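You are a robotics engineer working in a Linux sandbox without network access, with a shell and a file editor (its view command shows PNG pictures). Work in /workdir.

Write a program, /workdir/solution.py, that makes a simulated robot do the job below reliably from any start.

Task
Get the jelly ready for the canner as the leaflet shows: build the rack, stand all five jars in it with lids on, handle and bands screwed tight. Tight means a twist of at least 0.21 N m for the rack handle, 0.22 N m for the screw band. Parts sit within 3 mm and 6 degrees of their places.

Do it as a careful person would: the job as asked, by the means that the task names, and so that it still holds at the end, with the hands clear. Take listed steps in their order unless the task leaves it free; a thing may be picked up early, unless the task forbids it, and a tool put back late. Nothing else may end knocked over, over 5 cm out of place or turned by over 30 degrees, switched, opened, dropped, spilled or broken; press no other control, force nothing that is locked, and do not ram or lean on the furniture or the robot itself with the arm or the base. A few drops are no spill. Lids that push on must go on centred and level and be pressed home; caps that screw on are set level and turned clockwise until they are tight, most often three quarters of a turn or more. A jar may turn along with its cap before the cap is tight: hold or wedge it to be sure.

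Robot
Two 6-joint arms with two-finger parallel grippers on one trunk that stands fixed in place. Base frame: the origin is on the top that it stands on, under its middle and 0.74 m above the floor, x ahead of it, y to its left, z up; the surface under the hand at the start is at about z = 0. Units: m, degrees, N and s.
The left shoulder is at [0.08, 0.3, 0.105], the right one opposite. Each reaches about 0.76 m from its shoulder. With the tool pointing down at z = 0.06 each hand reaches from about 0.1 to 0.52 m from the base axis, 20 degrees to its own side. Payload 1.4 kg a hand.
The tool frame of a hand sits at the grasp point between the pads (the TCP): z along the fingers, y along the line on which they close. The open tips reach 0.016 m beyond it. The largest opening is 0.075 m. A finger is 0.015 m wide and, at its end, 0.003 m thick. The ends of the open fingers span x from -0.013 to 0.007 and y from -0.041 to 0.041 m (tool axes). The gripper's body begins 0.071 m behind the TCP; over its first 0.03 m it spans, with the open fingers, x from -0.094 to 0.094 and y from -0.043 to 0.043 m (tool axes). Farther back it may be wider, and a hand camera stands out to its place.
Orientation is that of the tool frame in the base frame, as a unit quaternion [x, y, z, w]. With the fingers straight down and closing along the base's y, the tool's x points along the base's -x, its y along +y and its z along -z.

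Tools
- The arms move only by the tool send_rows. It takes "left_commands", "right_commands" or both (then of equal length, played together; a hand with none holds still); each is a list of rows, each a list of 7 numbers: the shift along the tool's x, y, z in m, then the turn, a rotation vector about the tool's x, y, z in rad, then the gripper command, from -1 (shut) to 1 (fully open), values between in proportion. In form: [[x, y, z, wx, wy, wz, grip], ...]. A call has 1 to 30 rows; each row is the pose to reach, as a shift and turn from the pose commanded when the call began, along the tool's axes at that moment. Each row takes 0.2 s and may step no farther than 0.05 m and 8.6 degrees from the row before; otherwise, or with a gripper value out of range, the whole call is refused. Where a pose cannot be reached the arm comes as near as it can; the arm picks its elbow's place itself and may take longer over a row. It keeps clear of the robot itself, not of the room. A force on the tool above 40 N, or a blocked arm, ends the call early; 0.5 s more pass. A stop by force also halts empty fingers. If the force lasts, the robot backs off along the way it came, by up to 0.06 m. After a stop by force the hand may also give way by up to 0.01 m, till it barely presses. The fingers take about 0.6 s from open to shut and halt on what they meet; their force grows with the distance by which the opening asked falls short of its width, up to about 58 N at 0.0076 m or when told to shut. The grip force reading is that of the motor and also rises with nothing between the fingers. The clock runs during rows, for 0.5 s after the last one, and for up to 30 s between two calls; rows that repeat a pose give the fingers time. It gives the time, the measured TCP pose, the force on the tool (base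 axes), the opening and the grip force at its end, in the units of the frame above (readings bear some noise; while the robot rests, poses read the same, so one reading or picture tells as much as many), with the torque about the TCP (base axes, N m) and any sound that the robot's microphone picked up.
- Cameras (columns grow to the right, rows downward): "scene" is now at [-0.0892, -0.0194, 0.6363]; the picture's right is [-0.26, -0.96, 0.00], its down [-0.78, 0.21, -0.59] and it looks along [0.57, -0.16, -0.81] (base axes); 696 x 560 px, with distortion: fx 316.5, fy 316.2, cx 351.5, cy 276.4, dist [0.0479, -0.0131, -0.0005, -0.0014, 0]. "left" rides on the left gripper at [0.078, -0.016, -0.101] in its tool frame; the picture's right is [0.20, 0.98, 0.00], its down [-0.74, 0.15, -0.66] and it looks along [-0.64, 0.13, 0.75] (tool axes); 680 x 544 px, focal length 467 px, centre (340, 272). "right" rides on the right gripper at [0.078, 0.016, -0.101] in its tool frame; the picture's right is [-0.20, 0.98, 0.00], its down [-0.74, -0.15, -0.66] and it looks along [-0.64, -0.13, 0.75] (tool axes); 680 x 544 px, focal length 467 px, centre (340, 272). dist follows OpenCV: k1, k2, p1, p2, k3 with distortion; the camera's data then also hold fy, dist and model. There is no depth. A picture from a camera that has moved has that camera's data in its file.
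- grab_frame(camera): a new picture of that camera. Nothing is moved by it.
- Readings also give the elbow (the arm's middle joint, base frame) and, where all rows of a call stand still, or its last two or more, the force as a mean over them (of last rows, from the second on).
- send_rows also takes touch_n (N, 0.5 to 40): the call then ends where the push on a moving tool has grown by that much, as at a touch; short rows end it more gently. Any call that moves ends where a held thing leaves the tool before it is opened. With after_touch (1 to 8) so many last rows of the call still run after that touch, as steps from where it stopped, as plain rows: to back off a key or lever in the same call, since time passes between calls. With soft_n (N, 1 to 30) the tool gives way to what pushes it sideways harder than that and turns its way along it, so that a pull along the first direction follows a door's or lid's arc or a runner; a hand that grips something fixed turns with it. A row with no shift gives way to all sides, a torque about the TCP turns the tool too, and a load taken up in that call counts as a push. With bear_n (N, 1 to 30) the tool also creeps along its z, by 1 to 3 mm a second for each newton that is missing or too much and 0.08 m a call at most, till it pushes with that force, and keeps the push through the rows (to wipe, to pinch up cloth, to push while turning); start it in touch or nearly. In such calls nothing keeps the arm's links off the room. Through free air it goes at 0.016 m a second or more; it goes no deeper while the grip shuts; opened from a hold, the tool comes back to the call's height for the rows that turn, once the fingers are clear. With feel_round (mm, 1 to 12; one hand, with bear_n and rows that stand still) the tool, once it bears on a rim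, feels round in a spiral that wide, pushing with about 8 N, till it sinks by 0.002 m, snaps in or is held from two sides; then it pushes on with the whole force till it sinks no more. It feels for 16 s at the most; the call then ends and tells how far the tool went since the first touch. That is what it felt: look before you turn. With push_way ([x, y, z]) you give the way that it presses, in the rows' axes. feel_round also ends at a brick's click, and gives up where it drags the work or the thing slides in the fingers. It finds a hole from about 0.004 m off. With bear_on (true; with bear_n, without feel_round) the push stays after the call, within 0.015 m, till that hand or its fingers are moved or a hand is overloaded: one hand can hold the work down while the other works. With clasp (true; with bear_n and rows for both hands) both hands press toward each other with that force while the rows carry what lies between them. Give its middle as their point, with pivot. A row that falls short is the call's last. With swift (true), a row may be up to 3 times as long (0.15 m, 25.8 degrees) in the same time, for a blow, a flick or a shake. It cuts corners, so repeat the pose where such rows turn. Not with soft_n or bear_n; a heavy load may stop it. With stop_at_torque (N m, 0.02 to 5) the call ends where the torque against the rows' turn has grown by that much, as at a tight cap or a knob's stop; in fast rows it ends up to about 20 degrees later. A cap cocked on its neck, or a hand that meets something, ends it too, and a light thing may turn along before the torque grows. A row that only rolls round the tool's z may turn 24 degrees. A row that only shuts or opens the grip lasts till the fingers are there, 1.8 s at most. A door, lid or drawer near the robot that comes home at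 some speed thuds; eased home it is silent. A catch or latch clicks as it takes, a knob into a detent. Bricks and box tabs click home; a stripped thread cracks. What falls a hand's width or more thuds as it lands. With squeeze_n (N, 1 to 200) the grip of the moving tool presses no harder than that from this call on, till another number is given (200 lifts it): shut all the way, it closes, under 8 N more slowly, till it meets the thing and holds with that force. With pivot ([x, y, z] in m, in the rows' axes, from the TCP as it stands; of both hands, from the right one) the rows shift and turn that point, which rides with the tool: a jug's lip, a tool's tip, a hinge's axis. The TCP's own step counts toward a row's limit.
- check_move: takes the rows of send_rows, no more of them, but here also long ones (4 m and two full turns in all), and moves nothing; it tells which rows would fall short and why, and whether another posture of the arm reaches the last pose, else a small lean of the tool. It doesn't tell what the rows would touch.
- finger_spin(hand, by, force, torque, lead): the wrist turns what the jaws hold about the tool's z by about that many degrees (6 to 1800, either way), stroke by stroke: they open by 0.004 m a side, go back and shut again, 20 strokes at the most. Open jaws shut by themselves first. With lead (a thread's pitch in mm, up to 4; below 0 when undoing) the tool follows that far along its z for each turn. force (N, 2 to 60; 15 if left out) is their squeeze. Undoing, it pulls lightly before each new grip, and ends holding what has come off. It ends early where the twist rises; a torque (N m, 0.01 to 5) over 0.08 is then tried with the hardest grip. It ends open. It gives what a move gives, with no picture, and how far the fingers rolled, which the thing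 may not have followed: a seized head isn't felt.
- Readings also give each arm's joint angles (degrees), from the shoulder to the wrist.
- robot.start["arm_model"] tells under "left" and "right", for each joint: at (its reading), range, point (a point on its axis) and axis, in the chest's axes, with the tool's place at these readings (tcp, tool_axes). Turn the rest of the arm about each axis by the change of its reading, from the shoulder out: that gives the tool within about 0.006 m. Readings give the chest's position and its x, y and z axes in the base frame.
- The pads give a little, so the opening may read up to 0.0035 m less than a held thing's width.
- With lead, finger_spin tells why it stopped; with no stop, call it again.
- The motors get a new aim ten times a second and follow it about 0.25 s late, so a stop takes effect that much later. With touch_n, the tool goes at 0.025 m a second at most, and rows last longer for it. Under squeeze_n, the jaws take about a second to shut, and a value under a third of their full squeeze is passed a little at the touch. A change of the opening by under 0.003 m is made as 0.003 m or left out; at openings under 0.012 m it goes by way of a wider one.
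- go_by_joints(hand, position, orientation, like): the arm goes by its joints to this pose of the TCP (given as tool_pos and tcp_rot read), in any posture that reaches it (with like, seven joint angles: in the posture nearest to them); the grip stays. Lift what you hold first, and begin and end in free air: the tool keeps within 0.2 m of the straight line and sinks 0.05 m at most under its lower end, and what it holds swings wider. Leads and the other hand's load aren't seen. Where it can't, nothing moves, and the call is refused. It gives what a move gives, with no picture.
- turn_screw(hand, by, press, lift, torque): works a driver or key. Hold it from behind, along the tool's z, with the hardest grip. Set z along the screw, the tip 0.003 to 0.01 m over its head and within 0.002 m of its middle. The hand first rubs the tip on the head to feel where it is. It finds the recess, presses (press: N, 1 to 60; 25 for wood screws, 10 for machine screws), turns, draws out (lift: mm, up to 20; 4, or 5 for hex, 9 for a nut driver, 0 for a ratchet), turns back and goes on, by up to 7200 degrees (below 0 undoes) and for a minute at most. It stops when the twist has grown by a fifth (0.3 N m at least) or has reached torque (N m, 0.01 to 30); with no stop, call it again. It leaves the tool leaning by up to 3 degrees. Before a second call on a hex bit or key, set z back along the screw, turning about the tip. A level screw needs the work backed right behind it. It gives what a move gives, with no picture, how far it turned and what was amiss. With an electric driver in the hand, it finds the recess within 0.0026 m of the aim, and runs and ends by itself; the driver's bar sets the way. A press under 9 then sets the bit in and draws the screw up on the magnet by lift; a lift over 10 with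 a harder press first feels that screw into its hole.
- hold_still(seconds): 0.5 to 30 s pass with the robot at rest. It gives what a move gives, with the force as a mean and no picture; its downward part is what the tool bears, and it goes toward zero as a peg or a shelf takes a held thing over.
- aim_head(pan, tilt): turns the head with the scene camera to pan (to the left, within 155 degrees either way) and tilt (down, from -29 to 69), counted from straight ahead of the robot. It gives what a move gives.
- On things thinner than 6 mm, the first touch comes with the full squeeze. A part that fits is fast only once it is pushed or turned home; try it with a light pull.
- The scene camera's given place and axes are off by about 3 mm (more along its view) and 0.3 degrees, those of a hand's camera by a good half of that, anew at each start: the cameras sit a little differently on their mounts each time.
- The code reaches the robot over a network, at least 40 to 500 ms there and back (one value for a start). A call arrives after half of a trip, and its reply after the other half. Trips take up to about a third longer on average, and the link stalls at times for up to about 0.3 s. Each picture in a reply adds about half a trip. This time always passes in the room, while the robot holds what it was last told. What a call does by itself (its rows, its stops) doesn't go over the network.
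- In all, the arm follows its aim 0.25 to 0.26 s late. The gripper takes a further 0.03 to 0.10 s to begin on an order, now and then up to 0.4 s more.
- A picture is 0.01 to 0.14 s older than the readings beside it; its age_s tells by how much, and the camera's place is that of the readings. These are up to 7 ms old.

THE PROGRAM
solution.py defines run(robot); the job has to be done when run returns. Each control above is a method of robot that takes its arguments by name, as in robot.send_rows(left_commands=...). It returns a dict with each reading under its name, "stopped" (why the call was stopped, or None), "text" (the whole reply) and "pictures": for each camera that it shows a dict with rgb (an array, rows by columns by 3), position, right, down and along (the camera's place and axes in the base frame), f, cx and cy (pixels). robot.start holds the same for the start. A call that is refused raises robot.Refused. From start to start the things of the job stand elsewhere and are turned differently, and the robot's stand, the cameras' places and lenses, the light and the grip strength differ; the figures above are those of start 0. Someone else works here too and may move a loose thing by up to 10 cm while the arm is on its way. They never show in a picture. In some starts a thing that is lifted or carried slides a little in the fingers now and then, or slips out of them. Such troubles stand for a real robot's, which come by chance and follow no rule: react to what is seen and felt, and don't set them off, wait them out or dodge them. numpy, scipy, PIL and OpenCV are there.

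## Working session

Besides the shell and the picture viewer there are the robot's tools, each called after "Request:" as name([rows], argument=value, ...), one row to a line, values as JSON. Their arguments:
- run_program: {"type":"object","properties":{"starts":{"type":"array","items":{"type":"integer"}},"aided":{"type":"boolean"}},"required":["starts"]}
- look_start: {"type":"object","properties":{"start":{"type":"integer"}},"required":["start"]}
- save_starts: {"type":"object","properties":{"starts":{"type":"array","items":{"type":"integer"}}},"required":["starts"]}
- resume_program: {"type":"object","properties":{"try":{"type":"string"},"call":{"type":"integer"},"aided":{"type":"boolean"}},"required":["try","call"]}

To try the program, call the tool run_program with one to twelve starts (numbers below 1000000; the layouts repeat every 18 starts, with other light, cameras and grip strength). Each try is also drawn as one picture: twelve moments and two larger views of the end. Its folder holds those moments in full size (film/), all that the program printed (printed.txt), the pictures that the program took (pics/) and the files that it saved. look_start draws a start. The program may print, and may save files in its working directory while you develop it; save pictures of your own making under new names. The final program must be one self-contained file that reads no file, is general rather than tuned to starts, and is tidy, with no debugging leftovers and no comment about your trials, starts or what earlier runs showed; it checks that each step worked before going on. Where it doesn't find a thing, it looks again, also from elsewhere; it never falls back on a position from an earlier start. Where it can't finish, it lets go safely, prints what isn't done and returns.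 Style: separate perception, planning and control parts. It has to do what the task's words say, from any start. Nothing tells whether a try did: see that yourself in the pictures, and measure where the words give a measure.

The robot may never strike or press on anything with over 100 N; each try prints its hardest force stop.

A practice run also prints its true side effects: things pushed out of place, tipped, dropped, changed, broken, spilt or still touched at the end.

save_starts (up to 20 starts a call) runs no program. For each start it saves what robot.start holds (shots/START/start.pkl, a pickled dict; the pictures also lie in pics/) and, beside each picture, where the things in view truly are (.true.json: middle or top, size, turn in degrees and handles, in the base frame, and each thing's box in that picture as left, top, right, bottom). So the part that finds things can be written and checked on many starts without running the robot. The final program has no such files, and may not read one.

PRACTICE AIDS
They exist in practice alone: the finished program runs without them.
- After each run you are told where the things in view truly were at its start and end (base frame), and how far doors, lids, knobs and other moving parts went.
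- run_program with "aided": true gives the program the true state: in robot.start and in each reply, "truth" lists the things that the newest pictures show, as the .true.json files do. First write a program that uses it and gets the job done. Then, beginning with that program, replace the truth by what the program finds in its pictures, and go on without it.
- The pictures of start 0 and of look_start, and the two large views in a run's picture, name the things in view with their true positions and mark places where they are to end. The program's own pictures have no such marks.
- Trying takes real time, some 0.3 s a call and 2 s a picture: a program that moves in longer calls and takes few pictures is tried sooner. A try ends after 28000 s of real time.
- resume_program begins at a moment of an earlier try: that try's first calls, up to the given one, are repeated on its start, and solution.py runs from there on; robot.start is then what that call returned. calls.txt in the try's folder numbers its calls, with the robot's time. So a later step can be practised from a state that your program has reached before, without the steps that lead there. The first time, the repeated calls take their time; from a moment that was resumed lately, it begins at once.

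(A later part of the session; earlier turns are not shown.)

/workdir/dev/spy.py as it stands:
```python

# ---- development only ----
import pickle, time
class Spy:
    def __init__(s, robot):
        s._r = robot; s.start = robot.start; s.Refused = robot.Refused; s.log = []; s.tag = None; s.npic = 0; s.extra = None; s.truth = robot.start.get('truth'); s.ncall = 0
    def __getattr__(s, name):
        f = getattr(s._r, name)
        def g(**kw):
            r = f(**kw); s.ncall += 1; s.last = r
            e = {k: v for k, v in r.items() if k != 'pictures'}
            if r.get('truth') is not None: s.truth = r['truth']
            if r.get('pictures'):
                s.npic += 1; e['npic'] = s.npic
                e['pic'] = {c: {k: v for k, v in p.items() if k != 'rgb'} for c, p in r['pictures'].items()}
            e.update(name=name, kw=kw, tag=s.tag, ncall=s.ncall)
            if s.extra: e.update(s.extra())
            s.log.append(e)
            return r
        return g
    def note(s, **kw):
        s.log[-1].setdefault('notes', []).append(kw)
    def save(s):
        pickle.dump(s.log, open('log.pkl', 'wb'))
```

```bash
cd /workdir; ls dev dev/src; wc -l dev/src/*.py; cat dev/build.sh; cat dev/src/00_head.py dev/src/10_kin.py
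```

```text
dev:
a2.py
a3.py
a4.py
ana.py
build.sh
cal5.py
cal6.py
common.py
crop.py
dry.py
e1.py
e2.py
e3.py
e4.py
e5.py
e6.py
exp_base.py
fing.py
fitkin.py
geo.py
kin.py
lib.py
mont.py
scenes.py
spy.py
src
sv1.py
t1.py
t10.py
t10_.py
t11.py
t11_.py
t12.py
t12_.py
t13.py
t13_.py
t14.py
t14_.py
t15.py
t15_.py
t16.py
t16_.py
t2.py
t2_.py
t3.py
t3_.py
t4.py
t4_.py
t5.py
t5_.py
t6.py
t6_.py
t7.py
t7_.py
t8.py
t8_.py
t9.py
t9_.py
tb.py
tc.py

dev/src:
00_head.py
10_kin.py
20_view.py
21_fit.py
22_hand.py
23_parts.py
24_survey.py
25_world.py
30_room.py
31_plan.py
40_arm.py
   14 dev/src/00_head.py
  153 dev/src/10_kin.py
  183 dev/src/20_view.py
  180 dev/src/21_fit.py
   37 dev/src/22_hand.py
  111 dev/src/23_parts.py
  104 dev/src/24_survey.py
  118 dev/src/25_world.py
  178 dev/src/30_room.py
  224 dev/src/31_plan.py
  147 dev/src/40_arm.py
 1449 total
#!/bin/bash
# build.sh experiment.py [checkpoint file]
cd /workdir/dev
{ cat src/*.py spy.py common.py; if [ -n "$2" ]; then echo "STATE = '$(base64 -w0 $2)'"; else echo "STATE = None"; fi; cat $1; } > ../solution.py
python3 -m py_compile ../solution.py
import heapq
import itertools
from dataclasses import dataclass, replace
from functools import cache
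from operator import itemgetter

import cv2
import numpy as np
from scipy.optimize import least_squares
from scipy.spatial import cKDTree
from scipy.spatial.transform import Rotation

first = itemgetter(0)

# ---------------------------------------------------------------------------
# Geometry and the arms' kinematics
# ---------------------------------------------------------------------------

UP = np.array([0.0, 0.0, 1.0])
SIDES = ('left', 'right')
BASES = {'left': np.array([0.06, 0.3, 0.0]), 'right': np.array([0.06, -0.3, 0.0])}
TOOL_DOWN = np.diag([-1.0, 1.0, -1.0])
JOINT_AXES = np.array([[0, 0, 1], [0, 1, 0], [0, 1, 0], [0, 1, 0], [-1, 0, 0], [0, 0, -1]], float)
JOINT_POINTS = np.array([[0, 0, 0], [0.02, 0, 0.105], [0.02, 0, 0.369],
                         [0.265, 0, 0.429], [0.265, 0, 0.355], [0.265, 0, 0.355]])
FULL_OPENING = 0.075
HOME_TCP = np.array([0.221, 0, 0.1887])
JOINT_LOW = np.radians([-148, -88, -55, -178, -88, -118])
JOINT_HIGH = np.radians([148, 118, 85, -2, 88, 118])
LINK_MASSES = ((1, 1.47, (0.02, 0, 0.24)), (2, 1.0, (0.14, 0, 0.42)), (3, 0.47, (0.29, 0, 0.39)),
               (4, 0.4, (0.265, 0, 0.34)), (5, 0.75, (0.255, 0, 0.28)))


def unit(v):
    return np.asarray(v, float) / np.linalg.norm(v)


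def distance(a, b):
    """The distance between two points as seen from above."""
    return np.hypot(a[0] - b[0], a[1] - b[1])


def wrap(angle):
    return (angle + np.pi) % (2 * np.pi) - np.pi


def bearing(v):
    return np.arctan2(v[1], v[0])


def heading(angle):
    return np.array([np.cos(angle), np.sin(angle), 0.0])


def rot(vector):
    return cv2.Rodrigues(np.asarray(vector, float))[0]


def rotvec(matrix):
    return Rotation.from_matrix(matrix).as_rotvec()


def pose(turn=None, place=(0, 0, 0)):
    matrix = np.eye(4)
    if turn is not None:
        matrix[:3, :3] = turn
    matrix[:3, 3] = place
    return matrix


def inverse(frame):
    return pose(frame[:3, :3].T, -frame[:3, :3].T @ frame[:3, 3])


def apply(frame, points):
    return np.asarray(points, float) @ frame[:3, :3].T + frame[:3, 3]


def shifted(frame, shift):
    return pose(frame[:3, :3], frame[:3, 3] + shift)


def nudge(six):
    return pose(rot(six[3:6]), six[:3])


def gap(a, b):
    """Shift and turn, in base axes, that take frame a to frame b."""
    return np.r_[b[:3, 3] - a[:3, 3], rotvec(b[:3, :3] @ a[:3, :3].T)]


def blend(a, b, part):
    step = gap(a, b) * part
    return pose(rot(step[3:]) @ a[:3, :3], a[:3, 3] + step[:3])


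def nearest_rotation(columns):
    u, _, v = np.linalg.svd(np.column_stack(columns))
    return u @ v


def link_frames(side, q):
    frame, frames = pose(place=BASES[side]), []
    for axis, point, angle in zip(JOINT_AXES, JOINT_POINTS, q):
        turn = rot(axis * angle)
        frame = frame @ pose(turn, point - turn @ point)
        frames.append(frame)
    return frames


def forward(side, q):
    return link_frames(side, q)[-1] @ pose(TOOL_DOWN, HOME_TCP)


def joint_lines(frames):
    axes = np.array([f[:3, :3] @ axis for f, axis in zip(frames, JOINT_AXES)])
    points = np.array([apply(f, point) for f, point in zip(frames, JOINT_POINTS)])
    return axes, points


def jacobian(side, q):
    frames = link_frames(side, q)
    axes, points = joint_lines(frames)
    return np.vstack([np.cross(axes, apply(frames[-1], HOME_TCP) - points).T, axes.T])


def gravity_torques(q):
    frames = link_frames('left', q)
    axes, points = joint_lines(frames)
    torques = np.zeros(6)
    for link, mass, centre in LINK_MASSES:
        arm = apply(frames[link], centre) - points
        torques[:link + 1] += 9.81 * mass * (axes[:, 1] * arm[:, 0] - axes[:, 0] * arm[:, 1])[:link + 1]
    return torques


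def solve_joints(side, tool):
    """The joint angles that give this tool pose, or None beyond the arm's length."""
    wrist = apply(tool, (-0.044, 0, -0.1663)) - BASES[side]
    swing = bearing(wrist)
    m = rot((0, 0, -swing)) @ tool[:3, :3] @ TOOL_DOWN
    pitch = np.arctan2(m[0, 2], m[2, 2])
    out = np.hypot(wrist[0], wrist[1]) + 0.074 * np.sin(pitch) - 0.02
    high = wrist[2] + 0.074 * np.cos(pitch) - 0.105
    upper, fore = 0.264, np.hypot(0.245, 0.06)
    cosine = (out ** 2 + high ** 2 - upper ** 2 - fore ** 2) / (2 * upper * fore)
    if abs(cosine) > 1:
        return None
    bend = np.arccos(cosine)
    shoulder = np.arctan2(out, high) - np.arctan2(fore * np.sin(bend), upper + fore * cosine)
    elbow = bend - np.arctan2(0.245, 0.06)
    return np.array([swing, shoulder, elbow, pitch - shoulder - elbow,
                     np.arcsin(np.clip(m[1, 2], -1, 1)), -np.arctan2(m[1, 0], m[1, 1])])


def tool_pose(place, yaw, lean=0.0):
    """Fingers down with the camera looking along yaw, then tipped that way by lean."""
    return pose(rot((0, 0, yaw)) @ rot((0, -lean, 0)) @ TOOL_DOWN, place)


def camera_mount(side):
    s = 1 if side == 'right' else -1
    turn = nearest_rotation([(-0.203 * s, 0.9792, 0), (-0.7385, -0.1535 * s, -0.6567),
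                             (-0.643, -0.133 * s, 0.7542)])
    return pose(turn, (0.0778, 0.0161 * s, -0.1013))
```

```bash
cd /workdir; cat dev/src/20_view.py dev/src/21_fit.py dev/src/22_hand.py
```

```text
# ---------------------------------------------------------------------------
# Perception: pictures and the rack plate
# ---------------------------------------------------------------------------

PLATE_RADIUS, PLATE_TOP = 0.104, 0.006
PLATE_HOLES = np.array([radius * heading(2 * np.pi * k / count)
                        for radius, count in ((0.028, 10), (0.048, 15), (0.068, 20), (0.088, 25))
                        for k in range(count)])


class View:
    """An undistorted picture with its camera's pose and the part of it that the robot hides."""

    def __init__(self, picture, frame=None):
        self.rgb = np.ascontiguousarray(picture['rgb'])
        self.focal = picture['f']
        self.centre = np.array([picture['cx'], picture['cy']]) - 0.5
        self.matrix = np.array([[self.focal, 0, self.centre[0]], [0, self.focal, self.centre[1]], [0, 0, 1]])
        self.hidden = np.zeros(self.rgb.shape[:2], np.uint8)
        if 'dist' in picture:
            lens = self.matrix.copy()
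            lens[1, 1] = picture['fy']
            self.rgb, shown = (cv2.undistort(image, lens, np.array(picture['dist'], float), None, self.matrix)
                               for image in (self.rgb, 255 - self.hidden))
            self.hidden = cv2.dilate((shown < 255).view(np.uint8), np.ones((5, 5)))
        self.told = pose(nearest_rotation([picture[k] for k in ('right', 'down', 'along')]), picture['position'])
        self.frame = self.told if frame is None else frame
        self.tensor = None

    @property
    def eye(self):
        return self.frame[:3, 3]

    def slopes(self):
        """The colour structure tensor (xx, xy, yy) of the picture's log tones."""
        if self.tensor is None:
            tone = np.log(cv2.GaussianBlur(self.rgb.astype(np.float32), (0, 0), 0.7) + 30)
            du, dv = (cv2.Sobel(tone, cv2.CV_32F, *order) / 4 for order in ((1, 0), (0, 1)))
            self.tensor = np.dstack([(du * du).sum(2), (du * dv).sum(2), (dv * dv).sum(2)])
        return self.tensor

    def project(self, points):
        local = (np.asarray(points, float) - self.eye) @ self.frame[:3, :3]
        return local[..., :2] / np.maximum(local[..., 2:], 1e-3) * self.focal + self.centre

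    def rays(self, pixels):
        flat = (np.asarray(pixels, float) - self.centre) / self.focal
        return np.concatenate([flat, np.ones(flat.shape[:-1] + (1,))], -1) @ self.frame[:3, :3].T

    def on_level(self, pixels, height):
        rays = self.rays(pixels)
        return self.eye + rays * (height - self.eye[2]) / np.minimum(rays[..., 2:], -1e-3)

    def shows(self, pixels, border=3):
        rows, columns = self.hidden.shape
        u, v = pixels[..., 0], pixels[..., 1]
        inside = (u > border) & (v > border) & (u < columns - 1 - border) & (v < rows - 1 - border)
        return inside & (self.hidden[np.where(inside, v, 0).astype(int), np.where(inside, u, 0).astype(int)] == 0)

    def hide(self, corners, spare=3):
        """Masks the outline of a convex body."""
        ahead = corners[(corners - self.eye) @ self.frame[:3, 2] > 0.004]
        if len(ahead) > 2:
            hull = cv2.convexHull(np.clip(self.project(ahead), -9000, 9000).round().astype(np.int32))
            cv2.fillConvexPoly(self.hidden, hull, 1)
            cv2.polylines(self.hidden, [hull], True, 1, 2 * spare + 1)


def sample(image, pixels):
    grid = np.asarray(pixels, np.float32).reshape(-1, pixels.shape[-2], 2)
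    values = cv2.remap(image, grid, None, cv2.INTER_LINEAR, borderMode=cv2.BORDER_REPLICATE)
    return values.reshape(pixels.shape[:-1] + image.shape[2:])


def dark_spots(view):
    """Centres of small dark grey ellipses, in pixels."""
    grey = cv2.GaussianBlur(view.rgb.astype(np.float32).mean(2), (0, 0), 0.8)
    ground = cv2.morphologyEx(grey, cv2.MORPH_CLOSE, cv2.getStructuringElement(cv2.MORPH_ELLIPSE, (31, 31)))
    count, labels, boxes, centres = cv2.connectedComponentsWithStats((grey < 0.8 * ground).astype(np.uint8))
    spots = []
    for label in range(1, count):
        left, top, wide, high, area = boxes[label]
        if not 14 < area < 700:
            continue
        patch = labels[top:top + high, left:left + wide] == label
        thin, long = np.linalg.eigvalsh(np.cov(np.nonzero(patch)))
        colour = view.rgb[top:top + high, left:left + wide][patch].mean(0)
        if long < 8 * thin and area > 3.8 * np.pi * np.sqrt(thin * long) and np.ptp(colour) < 0.3 * colour.max():
            spots.append(centres[label])
    spots = np.reshape(spots, (-1, 2))
    return spots[view.shows(spots, 8)]


def grow_hole_match(seen, placed, seed):
    """Extends a match of two holes to all seen ones. Returns which fit, and their holes."""
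    holes = cKDTree(PLATE_HOLES[:, :2])
    for reach in (0.04, 0.06, 0.09, 0.3, 0.3):
        miss, index = holes.query(placed)
        use = (miss < 0.004) & (np.linalg.norm(seen - seen[seed], axis=1) < reach)
        if use.sum() < 6:
            return np.zeros(len(seen), bool), index
        if reach < 0.05:
            spread = np.c_[seen, np.ones(len(seen))]
            placed = spread @ np.linalg.lstsq(spread[use], PLATE_HOLES[index[use], :2], rcond=None)[0]
        elif (mapping := cv2.findHomography(seen[use], PLATE_HOLES[index[use], :2])[0]) is not None:
            placed = cv2.perspectiveTransform(seen[None], mapping)[0]
    miss, index = holes.query(placed)
    return miss < 0.0008, index


def match_holes(seen):
    """Pairs spots, given on the plate's level, with the hole pattern."""
    near, holes = cKDTree(seen), cKDTree(PLATE_HOLES[:, :2])
    spots, pattern = seen @ (1, 1j), PLATE_HOLES[:, :2] @ (1, 1j)
    one_fifth = np.flatnonzero((np.angle(pattern) + 0.01) % (2 * np.pi) < 0.4 * np.pi)
    best = np.zeros(len(seen), bool), None
    for a in np.argsort(near.query(seen, 7)[0].sum(1))[:4]:
        b = near.query(seen[a], 2)[1][1]
        for i in one_fifth:
            for j in holes.query(PLATE_HOLES[i, :2], 7)[1][1:]:
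                scale = (pattern[j] - pattern[i]) / (spots[b] - spots[a])
                if 0.75 < abs(scale) < 1.3:
                    placed = (spots - spots[a]) * scale + pattern[i]
                    match = grow_hole_match(seen, np.c_[placed.real, placed.imag], a)
                    best = max(best, match, key=lambda m: m[0].sum())
        if best[0].sum() > 0.8 * len(seen):
            break
    return best


def sight_plate(view, middle):
    """The plate's pose in the camera's frame and the number of holes seen, or None."""
    spots = dark_spots(view)
    seen = view.on_level(spots, PLATE_TOP)[:, :2]
    near = np.linalg.norm(seen - middle[:2], axis=1) < 0.15
    if near.sum() < 16:
        return None
    fits, index = match_holes(seen[near])
    if fits.sum() < max(16, 0.55 * near.sum()):
        return None
    holes, spots = PLATE_HOLES[index[fits]], spots[near][fits]
    _, turn, place = cv2.solvePnP(holes, spots, view.matrix, None, flags=cv2.SOLVEPNP_IPPE)
    turn, place = cv2.solvePnPRefineLM(holes, spots, view.matrix, None, turn, place)
    return pose(rot(turn.ravel()), place.ravel()), int(fits.sum())


def plate_pose(values):
    return pose(rot((0, 0, values[2])), (values[0], values[1], PLATE_TOP))


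def plate_error(plate, seen):
    """How far a sighting is off the plate's pose; the hole pattern repeats every fifth of a turn."""
    turn = np.round(bearing((inverse(plate) @ seen)[:3, 0]) / (0.4 * np.pi)) * 0.4 * np.pi
    return gap(plate @ pose(rot((0, 0, turn))), seen)


def calibrate(sightings, mounts):
    """Fits both arms' models and the plate's pose to sightings of the plate.

    Returns the models, the plate's pose and each sighting's remaining error in m."""
    size = len(ArmModel.SPREAD)
    torques = [gravity_torques(s['read']) for s in sightings]

    def seen_plate(models, s, torque):
        model = models[s['side']]
        return forward(s['side'], model.true_joints(s['read'], s['ways'], torque)) @ model.mount @ s['plate']

    def unpack(x):
        return {side: ArmModel(side, mounts[side], x[k * size:(k + 1) * size]) for k, side in enumerate(SIDES)}, plate_pose(x[-3:])

    def errors(x):
        models, plate = unpack(x)
        return np.array([plate_error(plate, seen_plate(models, s, t)) for s, t in zip(sightings, torques)])

    def residuals(x):
        return np.r_[(errors(x) / np.repeat([0.0004, 0.002], 3)).ravel(), x[:-3] / np.tile(ArmModel.SPREAD, 2)]

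    first = seen_plate({side: ArmModel(side, mounts[side]) for side in SIDES}, sightings[0], torques[0])
    start = np.r_[np.zeros(2 * size), first[:2, 3], bearing(first[:3, 0])]
    x = least_squares(residuals, start, x_scale=np.r_[np.tile(ArmModel.SPREAD, 2), 0.01, 0.01, 0.04], max_nfev=8).x
    return *unpack(x), np.linalg.norm(errors(x)[:, :3], axis=1)


# ---------------------------------------------------------------------------
# Perception: fitting a part's outline to a picture
# ---------------------------------------------------------------------------

EDGE_LEVEL = 0.12    # change of tone over two pixels that counts as half an edge


def ring(count):
    """Outward directions and tangents round a level circle."""
    angles = (np.arange(count) + 0.5) * 2 * np.pi / count
    out = np.c_[np.cos(angles), np.sin(angles), np.zeros(count)]
    return out, np.cross(UP, out)


def along_line(a, b, count):
    a, b = np.asarray(a, float), np.asarray(b, float)
    return a + (np.arange(count)[:, None] + 0.5) / count * (b - a), np.tile(unit(b - a), (count, 1))


class Lines:
    """A shape whose outline is the same straight edges from every side: (from, to, number of points)."""

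    middle = np.zeros(3)

    def __init__(self, edges):
        self.traced = tuple(map(np.vstack, zip(*(along_line(*edge) for edge in edges))))

    def outline(self, eye):
        return self.traced


class Turned:
    """A part that is round about its z, with its origin in its foot. Sizes are (radius, height) in mm."""

    def __init__(self, solid, rims, walls=()):
        self.rims = np.reshape(rims, (-1, 2)) / 1000
        self.walls = np.reshape(walls, (-1, 2, 2)) / 1000
        self.middle = np.mean(solid, 0) * (0, 0.001) @ [[0, 0, 0], UP]
        section = np.zeros((520, 160), np.uint8)
        both_halves = [(20 + 4 * (r if r > 0 else -5), 20 + 4 * z) for r, z in solid]
        cv2.fillPoly(section, [np.round(both_halves).astype(np.int32)], 1)
        self.section = cv2.erode(section, np.ones((3, 3), np.uint8))

    def blocks(self, points, eye):
        """Whether the part itself stands between these points and the eye."""
        way = (eye - points) / np.linalg.norm(eye - points, axis=1, keepdims=True)
        probes = points[:, None] + way[:, None] * np.geomspace(0.0008, 0.12, 60)[:, None]
        column = np.minimum(20.5 + 4000 * np.hypot(probes[..., 0], probes[..., 1]), 159).astype(int)
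        row = np.clip(20.5 + 4000 * probes[..., 2], 0, 519).astype(int)
        return self.section[row, column].any(1)

    def edges(self, eye):
        pieces = []
        for radius, height in self.rims:
            out, tangent = ring(int(14 + 1500 * radius))
            pieces.append((out * radius + height * UP, tangent))
        for (r0, z0), (r1, z1) in self.walls:
            cosine = (r0 + (r1 - r0) / (z1 - z0) * (eye[2] - z0)) / max(np.hypot(eye[0], eye[1]), 1e-6)
            for turn in (-1, 1) if abs(cosine) < 1 else ():
                out = heading(bearing(eye) + turn * np.arccos(cosine))
                pieces.append(along_line(out * r0 + z0 * UP, out * r1 + z1 * UP, int(2 + 400 * abs(z1 - z0))))
        return pieces

    def outline(self, eye):
        """Points on the edges that show from the eye, and the edges' directions there."""
        points, tangents = map(np.vstack, zip(*self.edges(eye)))
        shown = ~self.blocks(points, eye)
        return points[shown], tangents[shown]


class Wheel(Turned):
    """A hub with wire rings round it."""

    def __init__(self, hub, ring_middles, ring_radius, wire_radius):
        super().__init__(*hub)
        self.ring_middles, self.ring_radius, self.wire_radius = ring_middles, ring_radius, wire_radius

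    def edges(self, eye):
        pieces = super().edges(eye)
        out, tangent = ring(24)
        for middle in self.ring_middles:
            wire = middle + out * self.ring_radius
            across = np.cross(tangent, eye - wire)
            across *= self.wire_radius / np.linalg.norm(across, axis=1, keepdims=True)
            pieces += [(wire + across, tangent), (wire - across, tangent)]
        return pieces


def trace(view, shape, frame):
    """The outline of a shape where the picture shows it: base-frame points, pixels and pixel normals."""
    points, tangents = shape.outline(apply(inverse(frame), view.eye))
    points, tangents = apply(frame, points), tangents @ frame[:3, :3].T
    pixels = view.project(points)
    way = view.project(points + 1e-4 * tangents) - pixels
    normals = way[:, ::-1] * (1, -1) / np.maximum(np.linalg.norm(way, axis=1, keepdims=True), 1e-9)
    shown = view.shows(pixels)
    return points[shown], pixels[shown], normals[shown]


def edge_strength(view, pixels, normals):
    """How plainly an edge runs through each pixel across its normal, from 0 to 1."""
    xx, xy, yy = np.moveaxis(sample(view.slopes(), pixels), -1, 0)
    across = np.abs(xx * normals[..., 0] ** 2 + 2 * xy * normals[..., 0] * normals[..., 1] + yy * normals[..., 1] ** 2)
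    plain = np.maximum(np.sqrt(across) - np.sqrt(np.abs(xx + yy - across)), 0)
    return plain / (plain + EDGE_LEVEL)


def nearest_edges(view, pixels, normals, reach):
    """For each pixel, the distance along its normal to the likeliest edge, and that edge's strength."""
    steps = np.arange(-np.ceil(2 * reach) - 1, np.ceil(2 * reach) + 2) / 2
    line = pixels[:, None] + normals[:, None] * steps[:, None]
    sideways = normals[:, None, ::-1] * (1.3, -1.3)
    strength = sum(edge_strength(view, line + k * sideways, normals[:, None]) for k in (-1, 0, 1)) / 3
    before, peak, after = strength[:, :-2], strength[:, 1:-1], strength[:, 2:]
    merit = np.where((peak > before) & (peak >= after), peak, 0) * np.exp(-(steps[1:-1] / reach) ** 2)
    best = np.arange(len(pixels)), merit.argmax(1)
    bend = np.minimum(before[best] - 2 * peak[best] + after[best], -1e-6)
    distance = steps[1:-1][best[1]] + np.clip(0.25 * (before[best] - after[best]) / bend, -0.25, 0.25)
    return distance, np.where(merit[best] > 0, peak[best], 0)


def best_shifts(view, pixels, normals, reach, count):
    """The shifts of an outline in the picture, within reach, that lay it on most edges."""
    steps = np.arange(-reach, reach + 1, 1.5)
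    shifts = np.stack(np.meshgrid(steps, steps), -1).reshape(-1, 2)
    thin = slice(None, None, len(pixels) // 120 + 1)
    score = edge_strength(view, shifts[:, None] + pixels[thin], normals[thin]).mean(1).reshape(len(steps), -1)
    score = cv2.GaussianBlur(score.astype(np.float32), (0, 0), 0.8)
    peaks = np.flatnonzero(score == cv2.dilate(score, np.ones((5, 5), np.uint8)))
    return shifts[peaks[np.argsort(-score.ravel()[peaks])[:count]]]


def settle_outline(view, shape, frame, guess, spread, axes, reaches):
    """Draws the outline onto the nearest edges, held near the guess by the spread of each motion."""
    to_base = np.kron(np.eye(2), axes)
    for reach in reaches:
        points, pixels, normals = trace(view, shape, frame)
        if len(points) < 12:
            break
        distance, strength = nearest_edges(view, pixels, normals, reach)
        pivot, held = apply(frame, shape.middle), apply(guess, shape.middle)
        slope = np.stack([np.sum((view.project(points + 1e-5 * a) - pixels) * normals, 1) for a in np.eye(3)], 1) * 1e5
        rates = np.c_[slope, np.cross(points - pivot, slope)] @ to_base * spread
        strayed = np.r_[pivot - held, gap(guess, frame)[3:]] @ to_base / spread
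        step = np.zeros(6)
        for _ in range(5):
            weight = 0.3 * strength / (1 + ((distance - rates @ step) / (0.3 * reach)) ** 2) ** 2
            step = np.linalg.solve((rates.T * weight) @ rates + np.eye(6), (rates.T * weight) @ distance - strayed)
        step = to_base @ (step * spread)
        frame = pose(rot(step[3:]), pivot + step[:3]) @ shifted(frame, -pivot)
    return frame


def support(view, shape, frame):
    """How well the picture bears out this pose, from 0 to 1, and how many outline points show."""
    _, pixels, normals = trace(view, shape, frame)
    if len(pixels) < 12:
        return 0.0, len(pixels)
    distance, strength = nearest_edges(view, pixels, normals, 2)
    return float(np.mean(np.minimum(strength / 0.4, 1) * np.exp(-(distance / 1.2) ** 2))), len(pixels)


def fit_outline(view, shape, guesses, spread, search, axes=np.eye(3)):
    """The pose, within `search` m of one of the guesses, that fits the picture best, and its support."""
    best = guesses[0], 0.0
    for guess in guesses:
        points, pixels, normals = trace(view, shape, guess)
        if len(points) < 12:
            continue
        middle = apply(guess, shape.middle)
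        scale = view.focal / ((middle - view.eye) @ view.frame[:3, 2])
        wide = axes * np.asarray(spread[:3]) ** 2 @ axes.T
        rates = np.stack([view.project(middle + 1e-4 * a) - view.project(middle) for a in np.eye(3)], 1) * 1e4
        for shift in best_shifts(view, pixels, normals, min(search * scale, 70), 3):
            start = shifted(guess, wide @ rates.T @ np.linalg.solve(rates @ wide @ rates.T, shift))
            frame = settle_outline(view, shape, start, guess, np.asarray(spread), axes, (5, 4, 3, 2.5, 2, 2))
            best = max(best, (frame, support(view, shape, frame)[0]), key=lambda found: found[1])
    return best


# ---------------------------------------------------------------------------
# Perception: the hand in its own camera
# ---------------------------------------------------------------------------

# The hand's build in tool axes, in mm. A finger's y counts outward from its pad.
FINGER_EDGE = np.array([(9.8, 30.7, -50.7), (6, 7.4, -12.1), (5.8, 2.6, 15.8), (5.3, 0, 15.4),
                        (-5.4, 0.1, 15.4), (-17.9, 0.1, 1.5), (-49.2, 2.2, -33.2)]) / 1000
FINGER_LEVELS = np.array([(15.5, -5.5, 5.7, 2.6), (1.5, -18, 6, 6.5), (-12, -30, 6.3, 10.5), (-33, -50, 7, 17),
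                          (-45, -68, 7, 21), (-50, -91, 7, 23), (-66, -91, 7, 23)]) / 1000    # z, x from, x to, thickness
PALM = np.array([(x, y, z) for x in (-94, 6) for y in (-43, 43) for z in (-62, -86)]) / 1000


def finger_slices(width):
    """For each finger, its cross sections from tip to root as four corners each."""
    return np.array([[[(x, sign * (width / 2 + y), z) for x, y in ((low, 0), (high, 0), (high, thick), (low, thick))]
                      for z, low, high, thick in FINGER_LEVELS] for sign in (-1, 1)])


def hide_hand(view, tool, width):
    for finger in finger_slices(width):
        for piece in zip(finger, finger[1:]):
            view.hide(apply(tool, np.vstack(piece)))
    view.hide(apply(tool, PALM * (1, 1.8, 1)))


def find_mount(side, pictures):
    """Where a hand's camera truly sits, from the open fingers in pictures with differing backgrounds."""
    mount = camera_mount(side)
    view = View(pictures[0], mount)
    view.tensor = np.median([View(picture).slopes() for picture in pictures], 0)
    guesses = [pose(place=mount[:3, 2] * depth) for depth in (-0.004, 0, 0.004)]
    fingers = [(FINGER_EDGE + (0, FULL_OPENING / 2, 0)) * (1, sign, 1) for sign in (-1, 1)]
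    edges = Lines(edge for corners in fingers for edge in zip(corners, corners[1:], (12, 14, 3, 6, 10, 12)))
    frame, fit = fit_outline(view, edges, guesses, np.full(6, 0.003), 0.005)
    return inverse(frame) @ mount if fit > 0.55 else None
```

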